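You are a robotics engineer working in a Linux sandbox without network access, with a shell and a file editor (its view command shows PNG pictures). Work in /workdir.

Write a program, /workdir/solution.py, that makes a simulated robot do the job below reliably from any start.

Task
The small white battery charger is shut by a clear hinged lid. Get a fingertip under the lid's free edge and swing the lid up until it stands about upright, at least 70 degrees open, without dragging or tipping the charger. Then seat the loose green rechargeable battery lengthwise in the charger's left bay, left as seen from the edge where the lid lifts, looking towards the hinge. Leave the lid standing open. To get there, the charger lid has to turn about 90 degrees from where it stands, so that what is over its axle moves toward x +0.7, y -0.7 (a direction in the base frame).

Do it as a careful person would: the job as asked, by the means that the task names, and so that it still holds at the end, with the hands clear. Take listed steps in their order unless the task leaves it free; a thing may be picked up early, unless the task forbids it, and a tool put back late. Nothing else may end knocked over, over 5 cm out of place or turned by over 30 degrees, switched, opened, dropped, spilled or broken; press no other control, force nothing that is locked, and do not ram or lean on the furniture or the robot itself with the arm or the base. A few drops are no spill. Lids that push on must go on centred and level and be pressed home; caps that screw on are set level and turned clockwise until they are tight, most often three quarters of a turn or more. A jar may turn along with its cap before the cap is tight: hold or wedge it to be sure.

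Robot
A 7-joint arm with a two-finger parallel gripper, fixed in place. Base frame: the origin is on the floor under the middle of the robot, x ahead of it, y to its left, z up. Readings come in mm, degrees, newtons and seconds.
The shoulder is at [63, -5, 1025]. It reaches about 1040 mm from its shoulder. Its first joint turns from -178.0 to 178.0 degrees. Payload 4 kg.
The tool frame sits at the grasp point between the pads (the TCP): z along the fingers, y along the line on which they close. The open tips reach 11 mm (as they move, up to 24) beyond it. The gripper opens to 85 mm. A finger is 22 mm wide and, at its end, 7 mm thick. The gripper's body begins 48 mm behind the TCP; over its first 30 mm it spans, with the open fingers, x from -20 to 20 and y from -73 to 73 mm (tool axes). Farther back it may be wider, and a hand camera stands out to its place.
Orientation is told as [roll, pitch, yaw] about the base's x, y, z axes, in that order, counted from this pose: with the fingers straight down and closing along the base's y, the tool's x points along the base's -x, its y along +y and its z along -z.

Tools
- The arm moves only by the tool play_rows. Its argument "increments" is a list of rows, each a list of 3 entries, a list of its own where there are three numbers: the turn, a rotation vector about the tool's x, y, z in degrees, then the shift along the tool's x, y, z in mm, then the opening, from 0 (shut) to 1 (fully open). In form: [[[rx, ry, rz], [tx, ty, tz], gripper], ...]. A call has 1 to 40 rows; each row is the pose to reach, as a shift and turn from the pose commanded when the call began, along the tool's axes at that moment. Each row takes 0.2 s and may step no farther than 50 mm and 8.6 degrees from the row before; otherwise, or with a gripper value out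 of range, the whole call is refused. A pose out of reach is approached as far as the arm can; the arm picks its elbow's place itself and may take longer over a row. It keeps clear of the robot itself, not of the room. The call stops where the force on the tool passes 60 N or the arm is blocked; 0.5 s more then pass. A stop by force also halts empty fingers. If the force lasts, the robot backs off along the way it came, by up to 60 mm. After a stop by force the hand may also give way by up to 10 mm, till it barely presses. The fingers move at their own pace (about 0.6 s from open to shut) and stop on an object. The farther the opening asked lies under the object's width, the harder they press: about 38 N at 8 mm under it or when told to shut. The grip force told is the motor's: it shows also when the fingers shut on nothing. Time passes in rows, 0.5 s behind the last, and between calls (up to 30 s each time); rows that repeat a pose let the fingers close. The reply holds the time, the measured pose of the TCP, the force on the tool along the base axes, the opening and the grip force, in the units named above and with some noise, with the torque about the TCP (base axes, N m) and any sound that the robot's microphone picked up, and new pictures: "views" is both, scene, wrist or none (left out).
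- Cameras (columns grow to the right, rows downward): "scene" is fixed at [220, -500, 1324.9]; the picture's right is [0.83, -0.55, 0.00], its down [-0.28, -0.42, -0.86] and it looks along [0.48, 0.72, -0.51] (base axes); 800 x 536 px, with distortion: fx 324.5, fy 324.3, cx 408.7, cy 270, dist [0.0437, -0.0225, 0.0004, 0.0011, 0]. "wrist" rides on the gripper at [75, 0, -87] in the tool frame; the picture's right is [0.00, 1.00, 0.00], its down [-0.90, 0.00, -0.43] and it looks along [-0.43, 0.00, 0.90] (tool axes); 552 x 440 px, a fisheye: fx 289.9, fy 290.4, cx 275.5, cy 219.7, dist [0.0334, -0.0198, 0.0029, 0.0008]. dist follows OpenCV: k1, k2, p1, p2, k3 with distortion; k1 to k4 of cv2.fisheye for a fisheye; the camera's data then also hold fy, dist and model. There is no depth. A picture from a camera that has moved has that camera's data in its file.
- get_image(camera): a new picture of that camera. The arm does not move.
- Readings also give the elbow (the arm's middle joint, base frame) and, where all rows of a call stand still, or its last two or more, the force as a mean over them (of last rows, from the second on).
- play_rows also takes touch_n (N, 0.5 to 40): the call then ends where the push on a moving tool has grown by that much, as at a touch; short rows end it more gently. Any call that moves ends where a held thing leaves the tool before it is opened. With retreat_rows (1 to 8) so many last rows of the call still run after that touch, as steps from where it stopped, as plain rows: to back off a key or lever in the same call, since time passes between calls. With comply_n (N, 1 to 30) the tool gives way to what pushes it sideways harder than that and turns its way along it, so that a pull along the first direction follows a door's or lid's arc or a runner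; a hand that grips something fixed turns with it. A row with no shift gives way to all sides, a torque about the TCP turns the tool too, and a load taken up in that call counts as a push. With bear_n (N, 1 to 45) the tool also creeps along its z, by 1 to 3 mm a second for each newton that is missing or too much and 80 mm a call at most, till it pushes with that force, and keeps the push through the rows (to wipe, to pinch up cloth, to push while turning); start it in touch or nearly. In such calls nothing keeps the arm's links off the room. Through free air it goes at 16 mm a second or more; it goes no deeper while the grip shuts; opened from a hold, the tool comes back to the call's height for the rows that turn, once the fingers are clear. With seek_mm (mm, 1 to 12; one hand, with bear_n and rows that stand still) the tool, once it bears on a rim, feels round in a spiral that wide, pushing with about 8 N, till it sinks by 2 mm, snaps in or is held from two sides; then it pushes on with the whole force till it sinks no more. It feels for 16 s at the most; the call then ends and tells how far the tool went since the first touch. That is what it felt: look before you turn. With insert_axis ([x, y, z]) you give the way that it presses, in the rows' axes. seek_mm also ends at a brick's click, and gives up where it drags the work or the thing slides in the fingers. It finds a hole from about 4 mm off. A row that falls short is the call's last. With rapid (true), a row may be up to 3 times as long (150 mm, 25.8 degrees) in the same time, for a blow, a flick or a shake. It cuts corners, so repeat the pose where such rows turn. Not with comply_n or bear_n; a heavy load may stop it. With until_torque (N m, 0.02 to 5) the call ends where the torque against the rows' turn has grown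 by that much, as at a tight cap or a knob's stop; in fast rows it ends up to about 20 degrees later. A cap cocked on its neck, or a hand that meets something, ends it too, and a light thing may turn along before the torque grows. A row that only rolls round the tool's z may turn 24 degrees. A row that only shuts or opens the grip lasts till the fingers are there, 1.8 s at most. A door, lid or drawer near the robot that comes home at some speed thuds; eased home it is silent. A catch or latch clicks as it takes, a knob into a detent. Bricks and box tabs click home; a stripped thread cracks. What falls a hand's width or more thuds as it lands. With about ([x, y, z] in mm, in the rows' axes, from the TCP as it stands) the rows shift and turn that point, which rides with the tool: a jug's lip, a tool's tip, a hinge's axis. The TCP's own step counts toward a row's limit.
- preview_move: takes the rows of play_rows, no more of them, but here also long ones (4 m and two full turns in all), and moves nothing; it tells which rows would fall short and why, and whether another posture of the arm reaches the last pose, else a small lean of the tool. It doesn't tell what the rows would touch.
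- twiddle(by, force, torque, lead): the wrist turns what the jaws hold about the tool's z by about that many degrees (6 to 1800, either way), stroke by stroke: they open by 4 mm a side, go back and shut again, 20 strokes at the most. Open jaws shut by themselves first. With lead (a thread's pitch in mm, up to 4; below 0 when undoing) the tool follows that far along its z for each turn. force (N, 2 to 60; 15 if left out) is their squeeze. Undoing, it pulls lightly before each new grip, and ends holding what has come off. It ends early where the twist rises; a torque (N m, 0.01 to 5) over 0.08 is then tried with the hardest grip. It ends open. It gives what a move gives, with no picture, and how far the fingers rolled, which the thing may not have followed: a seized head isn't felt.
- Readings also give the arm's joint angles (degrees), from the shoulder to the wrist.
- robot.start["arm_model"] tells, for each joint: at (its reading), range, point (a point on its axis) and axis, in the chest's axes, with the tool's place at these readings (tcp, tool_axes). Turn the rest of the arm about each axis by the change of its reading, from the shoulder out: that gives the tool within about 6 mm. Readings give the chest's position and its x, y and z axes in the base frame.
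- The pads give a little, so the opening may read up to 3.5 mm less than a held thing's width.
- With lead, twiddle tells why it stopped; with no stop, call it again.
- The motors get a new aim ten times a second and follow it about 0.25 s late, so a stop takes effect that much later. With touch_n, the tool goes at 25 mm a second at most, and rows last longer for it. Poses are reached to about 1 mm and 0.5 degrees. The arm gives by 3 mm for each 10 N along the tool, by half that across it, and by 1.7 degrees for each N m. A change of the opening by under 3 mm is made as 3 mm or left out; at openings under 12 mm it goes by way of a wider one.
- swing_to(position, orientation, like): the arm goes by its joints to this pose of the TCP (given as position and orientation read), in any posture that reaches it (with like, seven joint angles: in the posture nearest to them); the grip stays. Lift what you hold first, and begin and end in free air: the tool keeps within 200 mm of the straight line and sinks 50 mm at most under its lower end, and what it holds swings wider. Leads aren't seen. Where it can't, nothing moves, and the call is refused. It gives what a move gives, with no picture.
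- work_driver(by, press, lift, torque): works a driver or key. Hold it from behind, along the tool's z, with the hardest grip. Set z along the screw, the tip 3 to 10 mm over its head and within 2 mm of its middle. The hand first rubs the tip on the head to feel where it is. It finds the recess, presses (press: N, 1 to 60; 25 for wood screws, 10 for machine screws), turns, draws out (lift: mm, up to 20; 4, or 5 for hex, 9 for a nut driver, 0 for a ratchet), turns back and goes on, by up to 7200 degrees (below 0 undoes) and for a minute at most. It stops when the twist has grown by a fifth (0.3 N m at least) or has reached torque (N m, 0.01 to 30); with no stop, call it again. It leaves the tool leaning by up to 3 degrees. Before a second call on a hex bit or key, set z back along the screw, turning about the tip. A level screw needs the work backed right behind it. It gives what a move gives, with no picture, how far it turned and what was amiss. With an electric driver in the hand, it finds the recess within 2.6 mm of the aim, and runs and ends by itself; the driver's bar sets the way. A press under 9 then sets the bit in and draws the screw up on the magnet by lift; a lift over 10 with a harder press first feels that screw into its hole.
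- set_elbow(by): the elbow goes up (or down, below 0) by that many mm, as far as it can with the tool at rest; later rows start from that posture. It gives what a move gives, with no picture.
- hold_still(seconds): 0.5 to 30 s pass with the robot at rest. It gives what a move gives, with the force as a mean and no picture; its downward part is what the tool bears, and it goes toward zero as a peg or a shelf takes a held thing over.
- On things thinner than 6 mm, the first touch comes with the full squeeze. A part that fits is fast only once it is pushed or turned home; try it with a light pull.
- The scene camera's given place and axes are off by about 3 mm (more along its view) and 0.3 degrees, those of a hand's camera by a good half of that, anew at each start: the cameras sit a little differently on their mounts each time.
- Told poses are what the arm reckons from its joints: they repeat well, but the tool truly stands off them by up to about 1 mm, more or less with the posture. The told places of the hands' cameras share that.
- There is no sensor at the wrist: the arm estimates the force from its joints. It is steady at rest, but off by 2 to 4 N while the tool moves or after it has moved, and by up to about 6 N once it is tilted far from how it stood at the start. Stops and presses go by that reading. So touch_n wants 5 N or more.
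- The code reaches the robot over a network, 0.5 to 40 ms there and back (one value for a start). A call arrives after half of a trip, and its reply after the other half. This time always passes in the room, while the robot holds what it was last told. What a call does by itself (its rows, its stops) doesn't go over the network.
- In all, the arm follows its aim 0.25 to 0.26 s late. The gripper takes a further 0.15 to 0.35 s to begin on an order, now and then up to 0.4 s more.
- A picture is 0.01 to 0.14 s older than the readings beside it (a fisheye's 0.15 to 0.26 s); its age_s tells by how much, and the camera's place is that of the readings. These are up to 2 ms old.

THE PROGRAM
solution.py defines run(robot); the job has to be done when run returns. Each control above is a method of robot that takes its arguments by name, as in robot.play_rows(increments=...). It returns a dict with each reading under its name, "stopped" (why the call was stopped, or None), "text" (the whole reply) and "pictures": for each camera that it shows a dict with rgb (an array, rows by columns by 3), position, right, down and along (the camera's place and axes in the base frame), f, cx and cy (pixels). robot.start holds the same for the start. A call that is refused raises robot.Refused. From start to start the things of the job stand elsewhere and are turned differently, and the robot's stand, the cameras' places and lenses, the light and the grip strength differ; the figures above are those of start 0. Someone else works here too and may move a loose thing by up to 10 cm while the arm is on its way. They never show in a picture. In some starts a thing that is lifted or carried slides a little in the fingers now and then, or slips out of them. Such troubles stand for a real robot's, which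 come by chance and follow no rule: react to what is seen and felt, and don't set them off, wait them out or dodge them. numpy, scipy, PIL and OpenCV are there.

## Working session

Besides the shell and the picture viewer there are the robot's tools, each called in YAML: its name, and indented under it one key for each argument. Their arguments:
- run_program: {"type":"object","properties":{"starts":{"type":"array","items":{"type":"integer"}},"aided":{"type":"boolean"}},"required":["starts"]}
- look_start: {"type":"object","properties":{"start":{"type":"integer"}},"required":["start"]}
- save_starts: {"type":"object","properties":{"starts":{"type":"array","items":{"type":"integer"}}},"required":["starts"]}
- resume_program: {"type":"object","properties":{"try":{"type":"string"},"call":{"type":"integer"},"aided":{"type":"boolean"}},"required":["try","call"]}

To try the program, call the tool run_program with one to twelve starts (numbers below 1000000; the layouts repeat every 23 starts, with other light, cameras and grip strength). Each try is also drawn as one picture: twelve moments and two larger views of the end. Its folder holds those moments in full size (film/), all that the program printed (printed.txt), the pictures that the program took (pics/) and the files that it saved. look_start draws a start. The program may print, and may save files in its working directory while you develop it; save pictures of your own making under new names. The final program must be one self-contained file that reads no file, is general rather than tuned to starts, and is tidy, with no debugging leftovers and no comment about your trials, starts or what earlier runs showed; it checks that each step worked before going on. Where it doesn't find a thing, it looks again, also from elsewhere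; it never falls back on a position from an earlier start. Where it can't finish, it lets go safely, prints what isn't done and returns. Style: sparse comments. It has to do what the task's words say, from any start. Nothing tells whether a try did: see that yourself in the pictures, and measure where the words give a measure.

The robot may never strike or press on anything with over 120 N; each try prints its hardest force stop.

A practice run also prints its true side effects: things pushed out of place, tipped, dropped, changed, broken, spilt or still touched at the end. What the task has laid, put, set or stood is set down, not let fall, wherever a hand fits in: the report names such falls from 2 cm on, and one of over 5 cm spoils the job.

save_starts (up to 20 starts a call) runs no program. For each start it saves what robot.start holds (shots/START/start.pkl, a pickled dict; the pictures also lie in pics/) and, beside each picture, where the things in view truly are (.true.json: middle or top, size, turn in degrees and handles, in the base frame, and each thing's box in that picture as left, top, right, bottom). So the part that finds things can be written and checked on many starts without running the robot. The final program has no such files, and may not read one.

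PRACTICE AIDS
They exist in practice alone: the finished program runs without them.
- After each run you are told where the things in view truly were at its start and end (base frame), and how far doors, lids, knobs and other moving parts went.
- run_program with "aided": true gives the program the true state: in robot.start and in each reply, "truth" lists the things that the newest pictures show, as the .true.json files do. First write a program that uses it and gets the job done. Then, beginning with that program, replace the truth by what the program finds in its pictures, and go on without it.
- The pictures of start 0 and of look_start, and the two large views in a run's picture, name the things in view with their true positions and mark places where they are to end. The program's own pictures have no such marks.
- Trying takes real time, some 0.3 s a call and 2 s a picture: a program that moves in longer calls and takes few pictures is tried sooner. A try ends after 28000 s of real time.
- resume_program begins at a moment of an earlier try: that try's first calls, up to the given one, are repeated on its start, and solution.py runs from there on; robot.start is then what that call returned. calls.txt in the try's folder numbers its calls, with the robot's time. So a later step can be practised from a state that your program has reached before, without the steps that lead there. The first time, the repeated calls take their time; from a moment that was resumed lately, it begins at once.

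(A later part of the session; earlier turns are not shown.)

```bash
cd /workdir && ls && wc -l core.py && cat core.py
```

```text
base.py
cam.py
collect.py
core.py
core_v1.py
core_v2.py
core_v3.py
core_v4.py
core_v5.py
core_v6.py
data.py
devtail.py
drop.py
lidtest.py
m.png
m2.png
m_scene.png
mk.sh
mont.py
pics
prisetest.py
resume_open.py
runs
shots
show.py
solution.py
start0
summ.py
summ2.py
summ3.py
t1.py
t10.py
t11.py
t12.py
t13.py
t14.py
t15.py
t16.py
t2.py
t3.py
t4.py
t5.py
t6.py
t7.py
t8.py
t9.py
tab.py
tray.py
tray0.py
vis.py
758 core.py
"""Swing the charger's lid open and seat the green battery in its left bay (mm, degrees, N)."""
import contextlib
import itertools
from collections import namedtuple

import cv2
import numpy as np
from scipy.ndimage import map_coordinates
from scipy.optimize import least_squares, minimize
from scipy.spatial.distance import cdist
from scipy.spatial.transform import Rotation

UP = np.array([0.0, 0.0, 1.0])
FINGERS_DOWN = np.diag([-1.0, 1.0, -1.0])
HINGEWARD = -45.0  # heading in which the task says that the lid swings

# The charger's frame: origin on the bench under its middle, x towards the hinge, y to the left.
TAB = np.array([-29.4, 0.0, 32.7])
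TAB_SIZE = np.array([10.4, 31.5, 5.0])
HINGE = np.array([41.0, 0.0, 31.0])
BAY = np.array([5.0, 18.0, 21.0])  # middle of a seated battery
DECK = 22.0
BODY = np.array([[-47, -44, -50], [47, 44, DECK]])
RAISED_LID = np.array([[36, -44, -50], [56, 44, 108]])
CLEAR = 125.0  # a TCP at this height keeps the open fingers over the raised lid
CARRY, CROSS = 57.0, 68.0  # and at these a held battery over the bench, and over the bays' sprung contacts

# The fingertip's way as (radius, angle) about the hinge: in under the tab, a pause, then up in one stroke.
FIRST_LIFT = [(79, 0), (76, 0), (74.5, 0), (73, 0), (73, 0), (73, 0), (73, 3), (73, 7.5), (73, 12)]

LENGTH, RADIUS = 50.0, 7.0
SLEEVE, SLEEVE_RADIUS = 47.2, 6.6  # the part of the battery that shows green

# The tool's frame.
HOOK = np.array([0.0, -42.6, 11.0])  # inner edge of one open fingertip
SHUT_TIP = 24.3
BITE = 5.0  # how far the fingertips reach past the battery's axis
STROKE = 85.0

# The twist against the battery, the shift towards the camera, and the fingers' gap before and after.
Grasp = namedtuple("Grasp", "twist shift opening width")
PLAIN_GRASPS = [Grasp(twist, 0, 34, 2 * RADIUS) for twist in (0, 180)]
TIGHT_GRASPS = [Grasp(twist, shift, *((62, LENGTH) if twist % 180 else (22, 2 * RADIUS)))
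                for twist in (0, 180, 90, 270) for shift in (0, 4, 7)]

LOOKOUTS = [(620, 0), (500, 170), (640, -170), (700, 170), (420, -80), (380, 330), (480, -330)]
LOOKOUT_HEIGHT = 1000.0


class Failure(Exception):
    pass


def unit(a):
    return a / np.linalg.norm(a, axis=-1, keepdims=True)


def wrap(angle):
    return (angle + 180) % 360 - 180


def nearest(heading, to):
    """The heading of an undirected line, taken within 90 degrees of another."""
    return to + wrap(2 * (heading - to)) / 2


def turn(axes, angles):
    return Rotation.from_euler(axes, angles, degrees=True).as_matrix()


def downward(yaw):
    return turn("z", yaw) @ FINGERS_DOWN


def grid(*ranges):
    return np.stack(np.meshgrid(*ranges, indexing="ij"), -1)


class Frame:
    def __init__(self, origin, yaw, pitch=0.0):
        self.origin, self.yaw, self.pitch = np.array(origin, float), yaw, pitch
        self.axes = turn("ZY", [yaw, pitch])

    def at(self, points):
        return self.origin + np.asarray(points, float) @ self.axes.T

    def local(self, points):
        return (points - self.origin) @ self.axes


def greenness(rgb):
    """Above zero for green, near zero for grey and below zero for other colours, whatever the light's cast."""
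    grey = rgb.mean(2)
    rgb = cv2.GaussianBlur(rgb, (0, 0), 0.6)
    lit = rgb[grey >= np.median(grey)][::7] + 1
    r, g, b = np.moveaxis(rgb / np.median(lit / lit.mean(1, keepdims=True), axis=0), 2, 0)
    return (g - np.maximum(r, b)) / (g + 25)


class View:
    """A picture of the wrist camera, taken from the point eye."""

    def __init__(self, picture, axes, eye):
        self.axes, self.eye = axes, eye
        self.matrix = np.array([[picture["f"], 0, picture["cx"]], [0, picture["fy"], picture["cy"]], [0, 0, 1]])
        self.dist = np.array(picture["dist"], float)
        self.picture = picture
        rgb = picture["rgb"].astype(np.float32)
        self.grey, self.green = rgb.mean(2), greenness(rgb)
        self.blobs = [Blob(self, outline) for outline in self.green_outlines()]

    def pixels(self, points):
        seen = ((points - self.eye) @ self.axes.T).reshape(-1, 1, 3)
        uv = cv2.fisheye.projectPoints(seen, np.zeros(3), np.zeros(3), self.matrix, self.dist)[0]
        return uv.reshape(points.shape[:-1] + (2,))

    def rays(self, uv):
        xy = cv2.fisheye.undistortPoints(uv.reshape(-1, 1, 2), self.matrix, self.dist)[:, 0]
        return unit(xy @ self.axes[:2] + self.axes[2])

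    def sample(self, image, points):
        uv = self.pixels(points)
        return map_coordinates(image, [uv[..., 1], uv[..., 0]], order=1, mode="nearest")

    def green_outlines(self):
        green = self.green
        mask = cv2.morphologyEx((green > 0.17).astype(np.uint8), cv2.MORPH_CLOSE, np.ones((5, 5)))
        count, labels, stats, _ = cv2.connectedComponentsWithStats(mask)
        for label in range(1, count):
            x, y, w, h, area = stats[label]
            if area < 40:
                continue
            x, y = max(x - 3, 0), max(y - 3, 0)
            box = np.s_[y:y + h + 6, x:x + w + 6]
            own = labels[box] == label
            level = np.percentile(green[box][own], 70)
            if level > 0.19:
                patch = green[box] * cv2.dilate(own.astype(np.uint8), np.ones((3, 3)))
                fine = cv2.resize(patch, None, fx=4, fy=4, interpolation=cv2.INTER_CUBIC)
                hull = cv2.convexHull(cv2.findNonZero((fine > 0.45 * level).astype(np.uint8)))
                yield (hull[:, 0] - 1.5) / 4 + [x, y]


class Blob:
    """A green patch, kept as the extent of its outline in a fan of directions."""

    def __init__(self, view, outline):
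        self.eye, self.rays = view.eye, view.rays(outline)
        self.ray = view.rays((outline.min(0) + outline.max(0)) / 2)[0]
        side = unit(np.cross(view.axes[1], self.ray))
        angles = np.linspace(0, 2 * np.pi, 48, endpoint=False)
        fan = np.outer(side, np.cos(angles)) + np.outer(np.cross(self.ray, side), np.sin(angles))
        self.fan = fan * view.matrix[0, 0]
        self.extent = self.reach(self.rays)

    def reach(self, rays):
        return (rays / (rays @ self.ray)[:, None] @ self.fan).max(0)

    def misfit(self, points):
        return self.extent - self.reach(points - self.eye)

    def distance(self, point):
        return np.linalg.norm(np.cross(point - self.eye, self.ray))

    def footprint(self, height):
        """Length and heading of the patch on a level plane."""
        flat = self.rays[:, :2] * (height - self.eye[2]) / self.rays[:, 2:]
        _, (a, b), heading = cv2.minAreaRect(flat.astype(np.float32))
        return max(a, b), heading + 90 * (b > a)


def tab_shape(frame, eye=None):
    corners = grid(*[[-1, 1]] * 3).reshape(-1, 1, 3)
    return frame.at((corners * (TAB_SIZE / 2 - 0.7 * (1 - np.eye(3)))).reshape(-1, 3))


def battery_shape(frame, eye):
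    """The part of the sleeve's two rims that faces the eye."""
    _, y, z = frame.local(eye)
    angles = np.arctan2(z, y) + np.linspace(-1, 1, 15) * np.arccos(RADIUS / max(np.hypot(y, z), RADIUS))
    rim = SLEEVE_RADIUS * np.column_stack([0 * angles, np.cos(angles), np.sin(angles)])
    return frame.at(np.vstack([rim + [SLEEVE / 2, 0, 0], rim - [SLEEVE / 2, 0, 0]]))


def fit(blobs, shape, guess, height_play=1e3, pitch_play=0.01):
    """The pose in which the shape matches the blobs, and the mean error in pixels."""
    play = np.array([1e3, 1e3, height_play, 1e3, pitch_play])

    def pose(q):
        return Frame(guess.origin + q[:3], guess.yaw + q[3], guess.pitch + q[4])

    def errors(q):
        frame = pose(q)
        return np.concatenate([q / play] + [blob.misfit(shape(frame, blob.eye)) for blob in blobs])

    result = least_squares(errors, np.zeros(5), loss="soft_l1", f_scale=0.5, max_nfev=60)
    return pose(result.x), np.abs(result.fun[5:]).mean()


def refit(views, shape, guess, within, **play):
    """Fit the shape to the blobs that lie near the guess; None if they do not match it."""
    blobs = [min(view.blobs, key=lambda blob: blob.distance(guess.origin), default=None) for view in views]
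    if any(blob is None or blob.distance(guess.origin) > within for blob in blobs):
        return None
    frame, error = fit(blobs, shape, guess, **play)
    return frame if error < 1.5 else None


def stereo(views, shape, lengths, across=0.0, pitch=0.0, heights=(0, np.inf), **play):
    """Find a shape anywhere in two views; lengths bound its long side, and across is its yaw against that."""
    best, least = None, 2.0
    for a, b in itertools.product(views[0].blobs, views[1].blobs):
        depth = np.linalg.lstsq(np.column_stack([a.ray, -b.ray]), b.eye - a.eye, rcond=None)[0][0]
        point = a.eye + depth * a.ray
        if not 60 < depth < 600 or b.distance(point) > 5 or a.ray[2] > -0.3:
            continue
        size, heading = a.footprint(point[2])
        if not lengths[0] < size < lengths[1] or not heights[0] < point[2] < heights[1]:
            continue
        yaw = nearest(heading + across, HINGEWARD)
        frame, error = fit([a, b], shape, Frame(point, yaw, pitch), **play)
        error *= max(1, depth / 200)
        if error < least:
            best, least = frame, error
    return best


def on_lid(point, angle):
    return HINGE + turn("y", angle) @ point


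def charger_of(tab):
    level = Frame(tab.origin, tab.yaw)
    return Frame(level.at(-on_lid(TAB - HINGE, tab.pitch)), tab.yaw)


def tab_of(charger, angle=0.0):
    return Frame(charger.at(on_lid(TAB - HINGE, angle)), charger.yaw, angle)


def lid_angle(view, charger):
    """The lid's opening, told by where its tab is seen; None if the tab is not on its arc."""
    angles = np.arange(-2, 112, 0.5)
    shapes = [tab_shape(tab_of(charger, angle)) for angle in angles]
    errors = np.array([[np.abs(blob.misfit(shape)).mean() for shape in shapes] for blob in view.blobs])
    if errors.size == 0 or errors.min() > 5:
        return None
    return angles[errors.min(0).argmin()]


LABEL = grid(np.arange(-45, -35.9, 0.5), np.arange(-39, 39.1, 0.5), [DECK])[:, :, 0]


def lettering(view, points):
    """Fine dark detail on a grid of points, free of shading."""
    image = np.log(view.sample(view.grey, points) + 20).astype(np.float32)
    return cv2.GaussianBlur(image, (0, 0), 0.8) - cv2.GaussianBlur(image, (0, 0), 4)


def label_strength(view, charger):
    return np.median(np.abs(np.diff(lettering(view, charger.at(LABEL)), axis=1)).max(0))


def register(view, charger, label):
    """Match the label on the charger's deck; gives the charger's pose, or None."""
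    wide = grid(np.arange(-60, -20.9, 0.5), np.arange(-54, 54.1, 0.5), [DECK])[:, :, 0]
    found = []
    for twist in np.arange(-12, 12.1, 2):
        image = lettering(view, Frame(charger.origin, charger.yaw + twist).at(wide))
        _, score, _, (column, row) = cv2.minMaxLoc(cv2.matchTemplate(image, label, cv2.TM_CCOEFF_NORMED))
        found.append((score, *(wide[row, column] - LABEL[0, 0])[:2], twist))

    def pose(q):
        return Frame(Frame(charger.origin, charger.yaw + q[2]).at([q[0], q[1], 0]), charger.yaw + q[2])

    def mismatch(q):
        return -np.corrcoef(lettering(view, pose(q).at(LABEL)).ravel(), label.ravel())[0, 1]

    start = np.array(max(found)[1:])
    simplex = start + np.vstack([np.zeros(3), 0.5 * np.eye(3)])
    result = minimize(mismatch, start, method="Nelder-Mead", options={"initial_simplex": simplex, "xatol": 0.02})
    return pose(result.x) if -result.fun > 0.55 else None


def nub_contrast(view, battery):
    """Contrast on the end face nearer the camera: the minus end is plain, the plus end is not."""
    end = np.sign(battery.local(view.eye)[0]) * (SLEEVE / 2 + 1)
    face = grid([end], np.linspace(-4, 4, 17), np.linspace(-3, 2, 11))
    grey = view.sample(view.grey, battery.at(face))
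    return grey.std() / (grey.mean() + 20)


def tip_reach(width):
    return SHUT_TIP - (SHUT_TIP - HOOK[2]) * (width / STROKE) ** 3


def hand_outline(grasp):
    """Points on the undersides of the fingertips, fingers, knuckles and camera, in the tool's frame."""
    half, tip = grasp.opening / 2, tip_reach(grasp.width)
    faces = [(-11, 11, half, half + 7, tip), (-11, 11, half, half + 13, tip - 8),
             (-20, 20, 0, half + 31, -48), (20, 100, 0, 25, -68)]
    points = np.vstack([grid(np.linspace(x0, x1, 8), np.linspace(y0, y1, 8), [z]).reshape(-1, 3)
                        for x0, x1, y0, y1, z in faces])
    return np.vstack([points, points * [1, -1, 1]])


class Hand:
    def __init__(self, robot):
        self.robot, self.opening = robot, STROKE
        self.read(robot.start)
        picture = robot.start["pictures"]["wrist"]
        self.mount = self.camera_axes(picture) @ (picture["position"] - self.position)
        model = robot.start["arm_model"]
        chain = np.array([*model["point"][1::2], model["tcp"]], float)  # shoulder, elbow, wrist, TCP
        upper_arm, forearm, self.length = np.linalg.norm(np.diff(chain, axis=0), axis=1)
        self.shoulder, self.span = robot.start["chest position"] + chain[0], upper_arm + forearm - 10

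    @staticmethod
    def camera_axes(picture):
        return np.array([picture["right"], picture["down"], picture["along"]], float)

    def read(self, reply):
        self.reply, self.width = reply, reply["width"]
        self.position = np.array(reply["position"], float)
        self.rotation = turn("xyz", reply["orientation"]) @ FINGERS_DOWN
        self.yaw = np.degrees(np.arctan2(-self.rotation[0, 1], self.rotation[1, 1]))

    def lean(self, position):
        """The least outward turn of the down-pointing fingers that brings a position within reach."""
        axis = unit(np.cross(position - self.shoulder, UP))
        for angle in np.arange(0, 30, 0.5):
            lean = Rotation.from_rotvec(angle * axis, degrees=True).as_matrix()
            if np.linalg.norm(position + self.length * lean @ UP - self.shoulder) < self.span:
                break
        return lean

    def follow(self, poses, step=40.0, **options):
        """Pass through (position, rotation) pairs; False if stopped or left short of the last."""
        rows, here, facing = [], self.position, self.rotation
        for there, rotation in poses:
            spin = Rotation.from_matrix(facing.T @ rotation)
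            count = int(max(np.linalg.norm(there - here) / step, np.degrees(spin.magnitude()) / 7.5)) + 1
            for share in np.arange(1, count + 1) / count:
                rows.append((here + share * (there - here), facing @ (spin ** share).as_matrix()))
            here, facing = there, rotation
< truncated lines 398-499 >
....hand.rise(LOOKOUT_HEIGHT - 60)
            self.hand.open_to(STROKE)
            found = finder(self.hand.look_twice(np.array([x, y, LOOKOUT_HEIGHT]), HINGEWARD, 80))
            if found:
                return found
        return None

    def look_down(self, point, apart=60):
        self.hand.rise(self.height(CLEAR) - 2)
        self.hand.open_to(STROKE)
        return self.hand.look_twice(np.append(point[:2], self.height(CLEAR)), self.charger.yaw, apart)

    def find_charger(self):
        """Find the charger by the lid's tab; its label tells the front, and is kept for tracking it."""
        for _ in range(3):
            tab = self.search(lambda views: stereo(views, tab_shape, (22, 44), across=90, pitch=self.angle))
            if tab is None:
                break
            for facing in (0, 180):
                self.charger = charger_of(Frame(tab.origin, tab.yaw + facing, self.angle))
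                views = self.hand.calibrate(self.look_down(self.charger.at([-15, 0, 0]), 90 if self.angle < 6 else 60))
                near = refit(views, tab_shape, tab_of(self.charger, self.angle), 25)
                if near is None:
                    break
                self.charger, mirrored = charger_of(near), charger_of(Frame(near.origin, near.yaw + 180, self.angle))
                if label_strength(views[1], self.charger) > label_strength(views[1], mirrored):
                    self.label = lettering(views[1], self.charger.at(LABEL))
                    return
        raise Failure("the charger was not found")

    def inspect(self):
        """Update the charger's pose and the lid's angle; gives the views."""
        for _ in range(3):
            views = self.look_down(self.charger.at([-15, 0, 0]))
            charger = register(views[1], self.charger, self.label) or register(views[0], self.charger, self.label)
            angles = [lid_angle(view, charger or self.charger) for view in views]
            seen = [angle for angle in angles if angle is not None]
            # With the label covered, a tab still in its place tells that nothing has moved.
            if seen and (charger or len(seen) == 2 and abs(np.mean(seen) - self.angle) < 2):
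                self.charger, self.angle = charger or self.charger, np.mean(seen)
                return views
            self.find_charger()
        raise Failure("the charger was lost from sight")

    def open_lid(self):
        for lower in (0.0, 0.8, -0.8, 0.0, 0.8):
            if self.angle > 80:
                return
            self.swing_lid(lower)
            self.inspect()
        if self.angle < 73:
            raise Failure(f"the lid stands only {self.angle:.0f} degrees open")

    def swing_lid(self, lower):
        """Hook one tip of the slanted, open hand under the tab and lead it round the hinge."""
        hand, charger, angle = self.hand, self.charger, self.angle
        upright = downward(charger.yaw - 90)
        slanted = charger.axes @ turn("y", -45) @ charger.axes.T @ upright

        def hook(points, step):
            return hand.follow([(charger.at(point) - slanted @ HOOK, slanted) for point in points], step)

        def lead(path, step):
            return hook([on_lid([-radius, 0, -4.1 - lower], each) for radius, each in path], step)

        def prise():
            nonlocal charger, angle
            views = []
            for point in ([-55, -35, 52], [-55, 12, 52], [-43, 0, 36]):
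                if not hook([point], step=20):
                    return False
                views.append(hand.look())
                tab = refit(views, tab_shape, tab_of(self.charger, angle), 6)
                if tab is None:
                    return False
            charger = charger_of(tab)
            if not (lead([(80, 1)], step=4) and lead(FIRST_LIFT, step=7)):
                return False
            angle = lid_angle(hand.look(), charger) or 0.0
            return angle >= 6

        hand.rise(self.height(CLEAR) - 2)
        hand.open_to(STROKE)
        hand.travel(charger.at([-50, 0, CLEAR + 10]), charger.yaw - 90)
        if hook([[-75, 0, CLEAR - 25]], step=40) and (prise() if angle < 6 else lead([(95, angle - 6)], step=15)):
            if lead([(73, angle - 6), (68, angle - 6)], step=3):
                lead([(68, each) for each in np.linspace(angle, 100, 20)], step=8)
        tip = charger.local(hand.position + hand.rotation @ HOOK)
        hook([tip + [-12, 0, 0], tip + [-45, 0, 10]], step=10)
        hand.rise(self.height(CLEAR + 40))
        hand.move(hand.position, upright)

    def find_battery(self):
        """Measure the battery from close by where it was last seen, or else after a search."""
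        def battery_in(views):
            options = {"heights": (self.height(-10), self.height(55)), "pitch_play": 10}
            lying = stereo(views, battery_shape, (33, 66), **options)
            return lying or stereo(views, battery_shape, (12, 90), pitch=90, **options)

        for _ in range(4):
            if self.battery:
                on_charger = np.abs(self.charger.local(self.battery.origin)[:2]).max() < 50
                self.surroundings = self.inspect() if on_charger else self.look_down(self.battery.origin)
                self.battery = battery_in(self.surroundings)
                if self.battery:
                    return
            self.battery = self.search(battery_in)
        raise Failure("the battery was not found")

    def grasp_pose(self, grasp):
        middle = self.battery.origin
        rotation = self.hand.lean(middle + CROSS * UP) @ downward(self.battery.yaw + grasp.twist)
        position = middle + rotation @ [grasp.shift, 0, BITE - tip_reach(grasp.width)]
        floor = self.height(DECK if middle[2] > self.height(DECK) else 0) + 0.7
        lowest = (position + hand_outline(grasp) @ rotation.T)[:, 2].min()
        return position + max(floor - lowest, 0) * UP, rotation

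    def room(self, grasp):
        """The hand's clearance from the charger's body and from its lid."""
        position, rotation = self.grasp_pose(grasp)
        points = self.charger.local(position + hand_outline(grasp) @ rotation.T)
        return np.array([np.maximum(low - points, points - high).max(1).min() for low, high in (BODY, RAISED_LID)])

    def crowding(self, grasp):
        """The share of the fingertips' way down that other coloured things take up."""
        position, rotation = self.grasp_pose(grasp)
        outline = hand_outline(grasp)
        points = position + 15 * UP + outline[outline[:, 2] > 0] @ rotation.T
        return np.mean([view.sample(view.green, points) < -0.25 for view in self.surroundings])

    def fingertips(self, grasp):
        position, rotation = self.grasp_pose(grasp)
        return position + [[0, side * grasp.opening, tip_reach(grasp.width)] for side in (-0.5, 0.5)] @ rotation.T

    def doubt(self, grasp):
        """How much a grasp resembles those that failed: 1 for each that it repeats."""
        return sum(max(0, 1 - cdist(self.fingertips(grasp), miss).min() / 20) for miss in self.misses)

    def hover(self, grasp, above):
        """Look at the battery from over a grasp; None if it is no longer there."""
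        hand, yaw = self.hand, self.battery.yaw + grasp.twist
        position, rotation = self.grasp_pose(grasp)
        if abs(wrap(yaw - hand.yaw)) > 15 or np.linalg.norm((position - hand.position)[:2]) > 10:
            hand.rise(self.height(CLEAR))
            hand.travel(np.append(position[:2], self.height(CLEAR + 15)), yaw)
        hand.open_to(grasp.opening)
        if not hand.move(position + above * UP, rotation):
            return None
        view = hand.look()
        battery = refit([view], battery_shape, self.battery, 8, height_play=0.01)
        self.battery = battery or self.battery
        return view if battery else None

    def is_easy(self, grasp):
        upright = self.grasp_pose(grasp)[1][2, 2] < -0.999
        return upright and self.room(grasp).min() > 5 and self.crowding(grasp) < 0.01 and self.doubt(grasp) < 0.5

    def polar_grasp(self):
        """The plain grasp that has the battery's minus end towards the camera, and so to the spring."""
        contrasts = {}
        for grasp in PLAIN_GRASPS:
            view = self.hover(grasp, 35)
            if view is None:
                return None
            contrasts[grasp] = nub_contrast(view, self.battery)
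        return min(contrasts, key=contrasts.get)

    def tight_grasp(self):
        """The grasp that is clear of other things, deep, slim, central and unlike those that failed."""
        def cost(grasp):
            shape = self.fingertips(grasp)[:, 2].max() / 2 + grasp.opening / 20 + grasp.shift / 10
            return shape + 30 * self.crowding(grasp) + 4 * self.doubt(grasp) - self.room(grasp).clip(max=3).sum()

        return min(TIGHT_GRASPS, key=cost)

    def pick(self, grasp, on_bench):
        hand = self.hand
        if grasp is None or self.hover(grasp, 24) is None:
            return False
        position, rotation = self.grasp_pose(grasp)
        hand.move(position, rotation, step=4, touch_n=7)
        if hand.position[2] < position[2] + BITE:
            hand.open_to(0)
        caught_more = on_bench and hand.width > grasp.width + 1.2
        if caught_more or not hand.holding():
            hand.open_to(grasp.opening)
        return hand.holding()

    def carry(self, spot, overhang=0.0):
        """Take the held battery over a spot of the charger's frame, as low as is safe."""
        hand = self.hand
        crossing = max(spot[0], self.charger.local(hand.position)[0]) > -60
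        above = (CROSS if crossing else CARRY) + overhang
        for _ in range(3):
            hand.rise(self.height(above - 1))
            arrived = hand.holding() and hand.travel(self.charger.at([*spot, above]), self.charger.yaw)
            self.battery = Frame(hand.position, hand.yaw)
            if not hand.holding():
                print("The battery slipped out of the fingers.")
                return False
            if arrived:
                return True
        return False

    def insert(self):
        """Lay the held battery into the bay, checking on the way how it sits in the fingers."""
        hand, spot = self.hand, (-90, BAY[1])
        for over_bay in (False, True):
            if not self.carry(spot):
                return False
            view = hand.look()
            gripped = Frame(hand.position - (SHUT_TIP - BITE) * UP, hand.yaw)
            battery = refit([view], battery_shape, gripped, 15, height_play=0.3, pitch_play=1.5)
            if battery is None or abs(battery.pitch) > 10 or np.abs(gripped.local(battery.origin)).max() > 10:
                return False
            if over_bay:
                charger = register(view, self.charger, self.label)
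                if charger is None:
                    return False
                self.charger = charger
            spot = (BAY + [0.5, 0, 0] - gripped.local(battery.origin))[:2]
        hand.move(self.charger.at([*spot, CARRY]), downward(self.charger.yaw), step=4)
        hand.move(self.charger.at([*spot, DECK + 0.8 + SHUT_TIP]), downward(self.charger.yaw), step=2, touch_n=8)
        self.release()
        return True

    def release(self):
        hand = self.hand
        hand.open_to(max(hand.width, 2 * RADIUS) + 9)
        hand.move(hand.position + 15 * UP, step=5)
        self.battery = Frame(hand.position, hand.yaw)

    def put_aside(self):
        """Lay a held battery on the bench in front of the charger; one held on end is leant over first."""
        hand = self.hand
        if not hand.holding():
            return
        steepness = abs(self.battery.axes[2, 0])
        self.carry((-130, BAY[1]), overhang=3 + 18 * steepness)
        if steepness > 0.9:
            hand.move(hand.position, hand.rotation @ turn("y", -28))
        if hand.holding():
            hand.move(np.append(hand.position[:2], self.height(RADIUS + SHUT_TIP - BITE)), step=3, touch_n=6)
            self.release()

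    def press(self, force):
        """Push the battery home with the shut fingertips; True if they then stand at its seated height."""
        hand, top = self.hand, BAY + (RADIUS + SHUT_TIP) * UP
        hand.open_to(0)
        hand.move(self.charger.at(top + 14 * UP), downward(self.charger.yaw), step=20)
        hand.move(self.charger.at(top - 0.7 * force * UP), downward(self.charger.yaw), step=1.5, touch_n=force)
        home = self.charger.local(hand.position)[2] < top[2] + 1.2
        hand.move(hand.position + 15 * UP, step=5)
        hand.open_to(2 * RADIUS)
        return home

    def load_battery(self):
        home, presses = False, 0
        for _ in range(16):
            self.open_lid()
            self.find_battery()
            place = self.charger.local(self.battery.origin)
            askew = abs(nearest(self.battery.yaw - self.charger.yaw, 0))
            in_bay = (np.abs(place - BAY) < [6, 5, 9]).all() and askew < 10
            if in_bay and home and place[2] < BAY[2] + 3.5 and abs(self.battery.pitch) < 7:
                return
            if in_bay and presses < 3:
                home, presses = self.press(10 + 6 * presses), presses + 1
                continue
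            home, presses = False, 0
            on_bench = place[2] < RADIUS + 6
            if on_bench:
                self.battery = Frame(np.append(self.battery.origin[:2], self.height(RADIUS)), self.battery.yaw)
            plain = on_bench and all(map(self.is_easy, PLAIN_GRASPS))
            grasp = self.polar_grasp() if plain else self.tight_grasp()
            if not self.pick(grasp, on_bench):
                print("The battery was not picked up; looking for it again.")
                self.misses.append(self.fingertips(grasp or PLAIN_GRASPS[0]))
                continue
            self.misses.clear()
            if not (plain and self.insert()):
                self.put_aside()
                self.inspect()
        raise Failure("the battery would not go into the bay")

    def work(self):
        hand = self.hand
        with contextlib.suppress(hand.robot.Refused):  # the search also gets there, in the present posture
            hand.read(hand.robot.swing_to(position=[*LOOKOUTS[0], LOOKOUT_HEIGHT], orientation=[0, 0, HINGEWARD],
                                          like=[0, 35, 0, 65, 0, 80, 135]))
        self.find_charger()
        self.open_lid()
        self.todo.pop(0)
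        self.load_battery()
        self.todo = ["leave the lid standing open"]
        self.open_lid()

    def withdraw(self):
        if self.charger:
            self.put_aside()
            self.hand.rise(self.height(CLEAR + 80))


def run(robot):
    job = Job(robot)
    try:
        job.work()
    except (Failure, robot.Refused) as trouble:
        print(f"Stopped: {trouble}. Not done: {'; '.join(job.todo)}.")
    else:
        print(f"Done: the battery is seated and the lid stands {job.angle:.0f} degrees open.")
    job.withdraw()
```

```bash
cd /workdir && sed -n 395,505p core.py; echo ------; cat devtail.py; echo ------; cat drop.py
```

```text
        axes = self.camera_axes(picture)
        return View(picture, axes, self.position + self.mount @ axes)

    def look_twice(self, position, yaw, apart):
        views = []
        for side in (-0.5, 0.5):
            self.travel(position + downward(yaw)[:, 1] * side * apart, yaw)
            views.append(self.look())
        return views

    def calibrate(self, views):
        """Correct the camera's place by the edges of the wide open pads; gives the views corrected."""
        edges = []
        for side in (-1, 1):
            edges += [((x, side * 42.7, 11), (0, 0, 1)) for x in np.linspace(-7, 7, 8)]
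            for z in np.linspace(-20, 6, 10):
                edges += [((-11, side * 42.7, z), (-1, 0, 0)), ((11, side * 44.1, z), (1, 0, 0))]
        points, outward = np.moveaxis(np.array(edges, float), 1, 0)
        axes = views[-1].axes @ self.rotation
        view = View(views[-1].picture, axes, self.mount @ axes)
        uv = view.pixels(points)
        normals = unit(view.pixels(points + np.cross(outward, [0, 1, 0])) - uv)[:, ::-1] * [1, -1]
        normals *= np.sign(((view.pixels(points + outward) - uv) * normals).sum(1, keepdims=True))
        effect = np.column_stack([((view.pixels(points - axis) - uv) * normals).sum(1) for axis in axes])

        steps = np.arange(-200, 201) / 10
        lines = uv[:, None] + steps[:, None] * normals[:, None]
        grey = cv2.GaussianBlur(np.mean([each.grey for each in views], 0), (0, 0), 0.8)
        slopes = np.gradient(map_coordinates(grey, [lines[..., 1], lines[..., 0]]), axis=1).clip(0)
        shifts = grid(*[np.linspace(-5, 5, 21)] * 3).reshape(-1, 3)
        columns = np.rint(200 + 10 * shifts @ effect.T).astype(int).clip(0, 400)
        shift = shifts[np.sqrt(slopes)[np.arange(len(points)), columns].sum(1).argmax()]
        seen = steps[(slopes * (np.abs(steps - (effect @ shift)[:, None]) < 2)).argmax(1)]
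        shift = least_squares(lambda q: effect @ q - seen, shift, loss="soft_l1", f_scale=0.3).x
        self.mount = self.mount + shift
        return [View(each.picture, each.axes, each.eye + shift @ each.axes) for each in views]


class Job:
    def __init__(self, robot):
        self.hand = Hand(robot)
        self.charger = self.label = self.battery = self.surroundings = None
        self.angle = 0.0
        self.misses = []  # where the fingertips stood in grasps that failed
        self.todo = ["open the lid", "seat the battery in the left bay"]

    def height(self, above):
        return self.charger.origin[2] + above

    def search(self, finder):
        """Look over the bench from one place after another until the finder gives a result."""
        for x, y in LOOKOUTS:
            self.hand.rise(LOOKOUT_HEIGHT - 60)
            self.hand.open_to(STROKE)
            found = finder(self.hand.look_twice(np.array([x, y, LOOKOUT_HEIGHT]), HINGEWARD, 80))
            if found:
                return found
        return None

    def look_down(self, point, apart=60):
        self.hand.rise(self.height(CLEAR) - 2)
        self.hand.open_to(STROKE)
        return self.hand.look_twice(np.append(point[:2], self.height(CLEAR)), self.charger.yaw, apart)

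    def find_charger(self):
        """Find the charger by the lid's tab; its label tells the front, and is kept for tracking it."""
        for _ in range(3):
            tab = self.search(lambda views: stereo(views, tab_shape, (22, 44), across=90, pitch=self.angle))
            if tab is None:
                break
            for facing in (0, 180):
                self.charger = charger_of(Frame(tab.origin, tab.yaw + facing, self.angle))
                views = self.hand.calibrate(self.look_down(self.charger.at([-15, 0, 0]), 90 if self.angle < 6 else 60))
                near = refit(views, tab_shape, tab_of(self.charger, self.angle), 25)
                if near is None:
                    break
                self.charger, mirrored = charger_of(near), charger_of(Frame(near.origin, near.yaw + 180, self.angle))
                if label_strength(views[1], self.charger) > label_strength(views[1], mirrored):
                    self.label = lettering(views[1], self.charger.at(LABEL))
                    return
        raise Failure("the charger was not found")

    def inspect(self):
        """Update the charger's pose and the lid's angle; gives the views."""
        for _ in range(3):
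            views = self.look_down(self.charger.at([-15, 0, 0]))
            charger = register(views[1], self.charger, self.label) or register(views[0], self.charger, self.label)
            angles = [lid_angle(view, charger or self.charger) for view in views]
            seen = [angle for angle in angles if angle is not None]
            # With the label covered, a tab still in its place tells that nothing has moved.
            if seen and (charger or len(seen) == 2 and abs(np.mean(seen) - self.angle) < 2):
                self.charger, self.angle = charger or self.charger, np.mean(seen)
                return views
            self.find_charger()
        raise Failure("the charger was lost from sight")

    def open_lid(self):
        for lower in (0.0, 0.8, -0.8, 0.0, 0.8):
            if self.angle > 80:
                return
            self.swing_lid(lower)
            self.inspect()
        if self.angle < 73:
            raise Failure(f"the lid stands only {self.angle:.0f} degrees open")

    def swing_lid(self, lower):
        """Hook one tip of the slanted, open hand under the tab and lead it round the hinge."""
        hand, charger, angle = self.hand, self.charger, self.angle
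        upright = downward(charger.yaw - 90)
        slanted = charger.axes @ turn("y", -45) @ charger.axes.T @ upright

------


# ---- development wrapper ----
import pickle, traceback, sys
np.set_printoptions(suppress=True, linewidth=250, precision=1)
_f = open('log.txt', 'w'); _S = []; _T = {}; _J = []
def _log(*a): print(*a, file=_f, flush=True)
def _truth():
    out = ''
    l = _T.get('charger lid'); b = _T.get('rechargeable battery')
    if l:
        C = Frame(np.r_[(np.array(l['pivot']) - 41 * np.array([1, -1, 0]) / 2 ** .5)[:2], 740], -45)
        out += f" lid {l['now']} piv {l['pivot'][:2]}"
        if b: out += f" bat {C.local(np.array(b['centre']))} yaw {b['yaw']} tilt {b['tilt']}"
    return out
_read = Hand.read
def _rd(self, reply):
    _read(self, reply)
    for t in reply.get('truth') or []: _T[t['name']] = t
    names = [f.name for f in traceback.extract_stack()[:-1] if f.name not in ('_w', '<module>', 'run', 'work', 'follow', '_run')][-3:]
    j = _J[0] if _J else None
    loc = j.charger.local(self.position) if j and j.charger else self.position
    pic = reply.get('pictures') and 'wrist' in reply['pictures']
    if pic: _S.append(dict(pictures={'wrist': reply['pictures']['wrist']}, truth=reply.get('truth', []), pose=(self.position, self.rotation, self.width), mount=getattr(self, 'mount', None), charger=j and j.charger and (j.charger.origin, j.charger.yaw)))
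    _log(f"{reply['time_s']:.0f}", '.'.join(names), loc, f"y{self.yaw:.1f} w{self.width} F", reply['contact_force'], reply.get('stopped') or '', reply.get('heard') or '', f"PIC{len(_S)-1}" + _truth() if pic else '')
Hand.read = _rd
def _show(r):
    j = _J[0] if _J else None
    if isinstance(r, Frame): return f"{r.origin} loc {j.charger.local(r.origin) if j and j.charger else ''} yaw {r.yaw:.1f} pitch {r.pitch:.1f}"
    return r if not isinstance(r, list) else ''
def _wrapf(owner, name):
    f = owner[name] if isinstance(owner, dict) else getattr(owner, name)
    def _w(*a, **k):
        r = f(*a, **k); _log('   =>', name, (_show(r[0]), round(r[1], 2)) if isinstance(r, tuple) else _show(r)); return r
    if isinstance(owner, dict): owner[name] = _w
    else: setattr(owner, name, _w)
for _n in ('fit', 'register', 'lid_angle', 'nub_contrast'): _wrapf(globals(), _n)
for _n in ('pick', 'insert', 'carry', 'press', 'polar_grasp', 'tight_grasp'): _wrapf(Job, _n)
_init = Job.__init__
def _in(self, robot): _init(self, robot); _J.append(self)
Job.__init__ = _in
_run = run
def run(robot):
    try: _run(robot)
    except Exception: _log(traceback.format_exc()); print('CRASH')
    pickle.dump(_S, open('shots.pkl', 'wb'))
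------

_n = [0]; _ins = Job.insert
def _dropper(self):
    if _n[0] >= 3: return _ins(self)
    _n[0] += 1
    rng = np.random.default_rng(int(_S[0]['pictures']['wrist']['rgb'].sum()) + _n[0])
    x = rng.uniform(-42, 8)
    if not self.carry((-90, BAY[1])): return False
    self.carry((x, BAY[1] + rng.uniform(-9, 7))); _log('DROP at', round(x))
    self.hand.open_to(30); self.hand.rise(self.height(80)); self.hand.open_to(0)
    return False
Job.insert = _dropper
```

```bash
cd /workdir && ls runs | tr '\n' ' ' ; echo; cat summ2.py; for r in 017 021 023; do echo == $r; python3 summ2.py $r 2>&1 | head -40; done
```

```text
002_start1 004_start0 005_start21 006_start21 007_start21 008_start21 009_start21 010_start100 010_start102 010_start103 010_start105 010_start106 010_start109 010_start111 010_start114 010_start117 010_start119 010_start120 010_start122 011_start100 012_start200 012_start201 012_start202 012_start203 012_start204 012_start205 012_start206 012_start207 012_start208 012_start209 012_start210 012_start211 013_start212 013_start213 013_start214 013_start215 013_start216 013_start217 014_start217 015_start215 016_start218 016_start219 016_start220 016_start221 016_start222 016_start240 017_start300 017_start301 017_start302 017_start303 017_start304 017_start305 017_start306 017_start307 017_start308 017_start309 017_start310 017_start311 018_start304 018_start305 018_start311 019_start305 019_start308 020_start217 020_start304 020_start307 020_start310 021_start312 021_start313 021_start314 021_start315 021_start316 021_start317 021_start318 021_start319 021_start320 021_start321 021_start322 022_start318 022_start321 022_start323 022_start324 022_start325 022_start326 023_start400 023_start401 023_start402 023_start403 023_start404 023_start405 023_start406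 023_start407 023_start408 023_start409 023_start410 023_start411 024_start11 024_start15 024_start19 024_start2 025_start11 025_start15 025_start19 025_start2 026_start0 026_start11 026_start19 026_start2 027_start0 027_start11 027_start15 027_start3 028_start215 028_start217 028_start218 028_start219 028_start220 028_start221 
import sys,glob,re
for d in sorted(glob.glob(f'runs/{sys.argv[1]}_*')):
    L=open(d+'/log.txt').read().splitlines(); out=[]; want=False
    for l in L:
        if l.startswith('DROP') or 'left the tool' in l: out.append('\n   '+(l if l[0]=='D' else 'SLIP '+re.search(r'\[.*?\]',l).group(0))); want=True
        elif want and 'PIC' in l and ' bat ' in l: out.append(re.search(r'PIC\d+',l).group(0)+' '+re.search(r'bat .*',l).group(0)); want=False
        elif re.match(r'   => (pick|press|tight_grasp)',l): out.append(re.sub(r'Grasp|twist=|shift=|opening=|_grasp|rue|alse','',l[6:]))
        elif 'stopped in' in l or 'Error' in l: out.append('['+l.split()[1].split('.')[-2]+' STOP '+l.split('stopped in')[-1][:40]+']')
        elif 'search.look_twice' in l: out.append('s')
    pics=[l for l in L if 'PIC' in l]
    print(d[5:],L[-1].split()[0],' '.join(out),'\n   END',re.search(r'lid .*',pics[0]).group(0)[:30] if ' lid ' in pics[0] else '',re.search(r'lid .*',pics[-1]).group(0) if ' lid ' in pics[-1] else '')
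== 017
Traceback (most recent call last):
  File "/workdir/summ2.py", line 3, in <module>
    L=open(d+'/log.txt').read().splitlines(); out=[]; want=False
      ~~~~^^^^^^^^^^^^^^
FileNotFoundError: [Errno 2] No such file or directory: 'runs/017_start300/log.txt'
== 021
Traceback (most recent call last):
  File "/workdir/summ2.py", line 3, in <module>
    L=open(d+'/log.txt').read().splitlines(); out=[]; want=False
      ~~~~^^^^^^^^^^^^^^
FileNotFoundError: [Errno 2] No such file or directory: 'runs/021_start312/log.txt'
== 023
Traceback (most recent call last):
  File "/workdir/summ2.py", line 3, in <module>
    L=open(d+'/log.txt').read().splitlines(); out=[]; want=False
      ~~~~^^^^^^^^^^^^^^
FileNotFoundError: [Errno 2] No such file or directory: 'runs/023_start400/log.txt'
```

```bash
cd /workdir && grep -l "slipped" runs/*/printed.txt; ls runs/021_start321; head -c 1500 runs/021_start321/calls.txt; grep -h "left the tool" runs/*/log.txt | cut -c1-200
```

```text
runs/017_start306/printed.txt
runs/017_start307/printed.txt
runs/018_start304/printed.txt
runs/021_start312/printed.txt
runs/021_start314/printed.txt
runs/022_start321/printed.txt
runs/025_start15/printed.txt
runs/025_start19/printed.txt
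runs/026_start2/printed.txt
runs/027_start0/printed.txt
runs/027_start15/printed.txt
runs/027_start3/printed.txt
runs/028_start217/printed.txt
runs/028_start218/printed.txt
runs/028_start220/printed.txt
calls.txt
film
film.png
pics
printed.txt
solution.py
1 14.7 s swing_to
2 16.0 s play_rows
3 16.9 s play_rows
4 18.5 s play_rows
5 19.4 s play_rows
6 21.7 s play_rows
7 22.6 s play_rows
8 24.4 s play_rows
9 25.3 s play_rows
10 28.9 s play_rows
11 31.4 s play_rows
12 33.3 s play_rows
13 34.2 s play_rows
14 35.9 s play_rows
15 36.8 s play_rows
16 38.4 s play_rows
17 39.3 s play_rows
18 41.0 s play_rows
19 43.9 s play_rows
20 44.9 s play_rows
21 47.0 s play_rows
22 52.1 s play_rows
23 54.4 s play_rows
24 55.8 s play_rows
25 58.1 s play_rows
26 62.0 s play_rows
27 62.9 s play_rows
28 64.4 s play_rows
29 65.3 s play_rows
30 66.9 s play_rows
31 68.7 s play_rows
32 69.6 s play_rows
33 71.3 s play_rows
34 72.2 s play_rows
35 74.5 s play_rows
36 75.5 s play_rows
37 77.2 s play_rows
38 78.1 s play_rows
39 80.3 s play_rows
40 81.2 s play_rows
41 82.7 s play_rows
42 83.6 s play_rows
43 92.2 s play_rows
44 93.3 s play_rows
45 95.4 s play_rows
46 96.9 s play_rows
47 97.8 s play_rows
48 99.3 s play_rows
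49 101.7 s play_rows
50 110.2 s play_rows
51 111.3 s play_rows
52 112.2 s play_rows
53 113.7 s play_rows
54 114.6 s play_rows
55 116.0 s play_rows
56 124.5 s play_rows
57 125.6 s play_rows
58 127.5 s play_rows
59 129.0 s play_rows
60 129.9 s play_rows
61 131.5 s play_rows
62 137.4 s play_rows
63 138.9 s play_rows
64 139.8 s play_rows
65 141.2 s play_rows
66 142.1 s play_rows
67 144.4 s play_rows
68 146.5 s play_rows
69 147.8 s play_rows
70 151.7 s play_rows
71 152.7 s play_rows
72 154.4 s play_rows
73 155.3 s play_rows
74 156.7 s play_rows
75 1114 insert.carry.travel [-75.1  67.6  57.7] y-102.8 w0.0 F [-1.3, -1.5, -0.1] stopped in row 11: the held thing left the tool; the commanded pose is now the measured one  
115 carry.rise.move [-299.1  102.5   57.4] y90.2 w0.0 F [0.6, -0.7, 0.4] stopped in row 4: the held thing left the tool; the commanded pose is now the measured one  
117 insert.carry.travel [-79.8  17.2  58.3] y-44.7 w0.0 F [-0.2, -1.2, 1.3] stopped in row 6: the held thing left the tool; the commanded pose is now the measured one  
128 _dropper.carry.travel [-125.4   59.5   55.9] y173.7 w0.0 F [-1.3, -0.2, -0.6] stopped in row 20: the held thing left the tool; the commanded pose is now the measured one  
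174 _dropper.carry.travel [-95.4  24.4  56.9] y-65.8 w0.0 F [-0.8, 0.2, -0.9] stopped in row 19: the held thing left the tool; the commanded pose is now the measured one  
230 _dropper.open_to.wait [-39.7  20.4  58. ] y-45.9 w0.0 F [0.1, -0.7, 0.2] stopped in row 2: the held thing left the tool; the commanded pose is now the measured one  
398 insert.carry.travel [ 5.4 17.6 57.8] y-45.1 w0.0 F [0.2, -1.5, 0.8] stopped in row 6: the held thing left the tool; the commanded pose is now the measured one  
108 _dropper.carry.travel [-104.5   27.4   57. ] y-51.1 w0.0 F [0.9, 0.8, 0.7] stopped in row 8: the held thing left the tool; the commanded pose is now the measured one  
157 _dropper.carry.travel [-89.5  17.8  57.3] y-45.6 w0.0 F [0.2, 1.2, 0.4] stopped in row 6: the held thing left the tool; the commanded pose is now the measured one  
135 carry.rise.move [ 6.  -1.3 63.1] y-46.1 w0.0 F [-0.3, -1.1, 2.5] stopped in row 4: the held thing left the tool; the commanded pose is now the measured one  
271 put_aside.carry.travel [-129.8   18.8   74.3] y-45.9 w0.0 F [0.6, -0.2, -0.2] stopped in row 6: the held thing left the tool; the commanded pose is now the measured one  
141 carry.travel._follow [-86.2  41.6  57.4] y-62.1 w0.0 F [1.5, 0.0, -0.5] stopped in row 6: the held thing left the tool; the commanded pose is now the measured one  
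119 insert.carry.travel [-199.6   40.    57.4] y-108.8 w0.0 F [0.1, 0.6, 1.2] stopped in row 7: the held thing left the tool; the commanded pose is now the measured one  
174 insert.carry.travel [-90.2  17.4  56.6] y-45.1 w0.0 F [0.2, -0.2, -0.4] stopped in row 14: the held thing left the tool; the commanded pose is now the measured one  
155 carry.rise.move [-100.8  268.9   59.6] y-45.2 w0.0 F [0.9, 0.0, 0.4] stopped in row 4: the held thing left the tool; the commanded pose is now the measured one  
243 load_battery._layer.travel [-64.1  84.1  56.5] y-103.8 w0.0 F [-0.2, 1.0, -0.1] stopped in row 9: the held thing left the tool; the commanded pose is now the measured one  
439 put_aside.carry.travel [-126.7   31.8   60.4] y-56.5 w0.0 F [2.1, -0.2, -0.9] stopped in row 27: the held thing left the tool; the commanded pose is now the measured one  
492 insert.carry.travel [-89.4  18.6  56.8] y-44.6 w0.0 F [1.2, -0.1, -0.8] stopped in row 21: the held thing left the tool; the commanded pose is now the measured one  
263 carry.rise.move [-44.5  86.1  70.5] y-88.4 w0.0 F [0.0, 0.3, -1.3] stopped in row 5: the held thing left the tool; the commanded pose is now the measured one  
350 load_battery._layer.travel [-122.9   71.4   57.1] y-107.2 w0.0 F [-1.9, -0.4, -1.0] stopped in row 10: the held thing left the tool; the commanded pose is now the measured one  
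641 pick.open_to.wait [-99.5 231.9  36.3] y-43.2 w0.0 F [0.4, -1.2, 0.7] stopped in row 1: the held thing left the tool; the commanded pose is now the measured one  
182 load_battery.put_aside.move [-130.7   17.8   44.4] y-45.1 w21.6 F [-0.6, -0.9, 3.0] stopped in row 6: the held thing left the tool; the commanded pose is now the measured one  
116 load_battery._layer.travel [-82.5 167.8  56.6] y128.3 w0.0 F [-1.5, 0.0, -0.8] stopped in row 9: the held thing left the tool; the commanded pose is now the measured one  
171 load_battery.put_aside.move [-130.2   18.3   37.9] y-44.8 w0.0 F [-1.1, 0.9, -0.3] stopped in row 10: the held thing left the tool; the commanded pose is now the measured one  
232 load_battery._layer.travel [-134.1  122.1   56.5] y82.5 w0.0 F [-1.6, 1.2, -0.5] stopped in row 12: the held thing left the tool; the commanded pose is now the measured one  
174 pick.open_to.wait [-93.9 225.7  27. ] y-37.0 w15.6 F [0.4, 0.0, -0.4] stopped in row 2: the held thing left the tool; the commanded pose is now the measured one  
490 insert.carry.travel [-92.4  17.4  57.4] y-66.8 w0.0 F [-0.4, 0.4, 1.7] stopped in row 37: the held thing left the tool; the commanded pose is now the measured one  
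451 insert.carry.travel [-103.8   18.3   56.7] y-172.3 w0.0 F [0.6, -0.6, 0.4] stopped in row 22: the held thing left the tool; the commanded pose is now the measured one  
496 insert.carry.travel [-101.7   20.2   55.6] y-119.7 w0.0 F [1.1, 0.0, 0.5] stopped in row 10: the held thing left the tool; the commanded pose is now the measured one  
322 load_battery._layer.travel [-104.2  196.1   56.4] y32.7 w0.0 F [-0.7, -0.2, -0.8] stopped in row 7: the held thing left the tool; the commanded pose is now the measured one  
393 put_aside.carry.travel [-128.    25.4   59.9] y-59.5 w0.0 F [0.3, 1.6, -0.1] stopped in row 39: the held thing left the tool; the commanded pose is now the measured one  
444 carry.rise.move [-89.9  17.6  67. ] y-45.2 w0.0 F [-0.3, 0.3, -0.4] stopped in row 4: the held thing left the tool; the commanded pose is now the measured one  
156 _dropper.carry.travel [-173.8   36.7   55.8] y138.5 w0.0 F [-1.0, 0.5, -1.9] stopped in row 15: the held thing left the tool; the commanded pose is now the measured one  
199 carry.rise.move [-90.5  17.7  67.4] y-45.2 w0.0 F [0.6, 0.0, 0.6] stopped in row 4: the held thing left the tool; the commanded pose is now the measured one  
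250 carry.rise.move [-89.5  19.5  56. ] y-44.5 w0.0 F [0.9, -0.6, 1.4] stopped in row 4: the held thing left the tool; the commanded pose is now the measured one  
160 carry.rise.move [-6.3 12.7 73.7] y-24.6 w0.0 F [1.1, 1.0, 0.6] stopped in row 4: the held thing left the tool; the commanded pose is now the measured one  
189 put_aside.carry.travel [-129.7   17.8   73.3] y-44.8 w0.0 F [0.3, 1.8, 1.1] stopped in row 8: the held thing left the tool; the commanded pose is now the measured one  
241 _dropper.carry.travel [ 2.8 24.  67.3] y-44.8 w0.0 F [0.4, 2.3, 0.9] stopped in row 5: the held thing left the tool; the commanded pose is now the measured one  
274 carry.rise.move [-5.6 19.6 77.8] y-52.6 w0.0 F [1.7, 1.7, 0.9] stopped in row 4: the held thing left the tool; the commanded pose is now the measured one  
362 _dropper.carry.travel [-90.3  17.5  56. ] y-45.5 w0.0 F [1.1, 1.5, 1.1] stopped in row 4: the held thing left the tool; the commanded pose is now the measured one  
```

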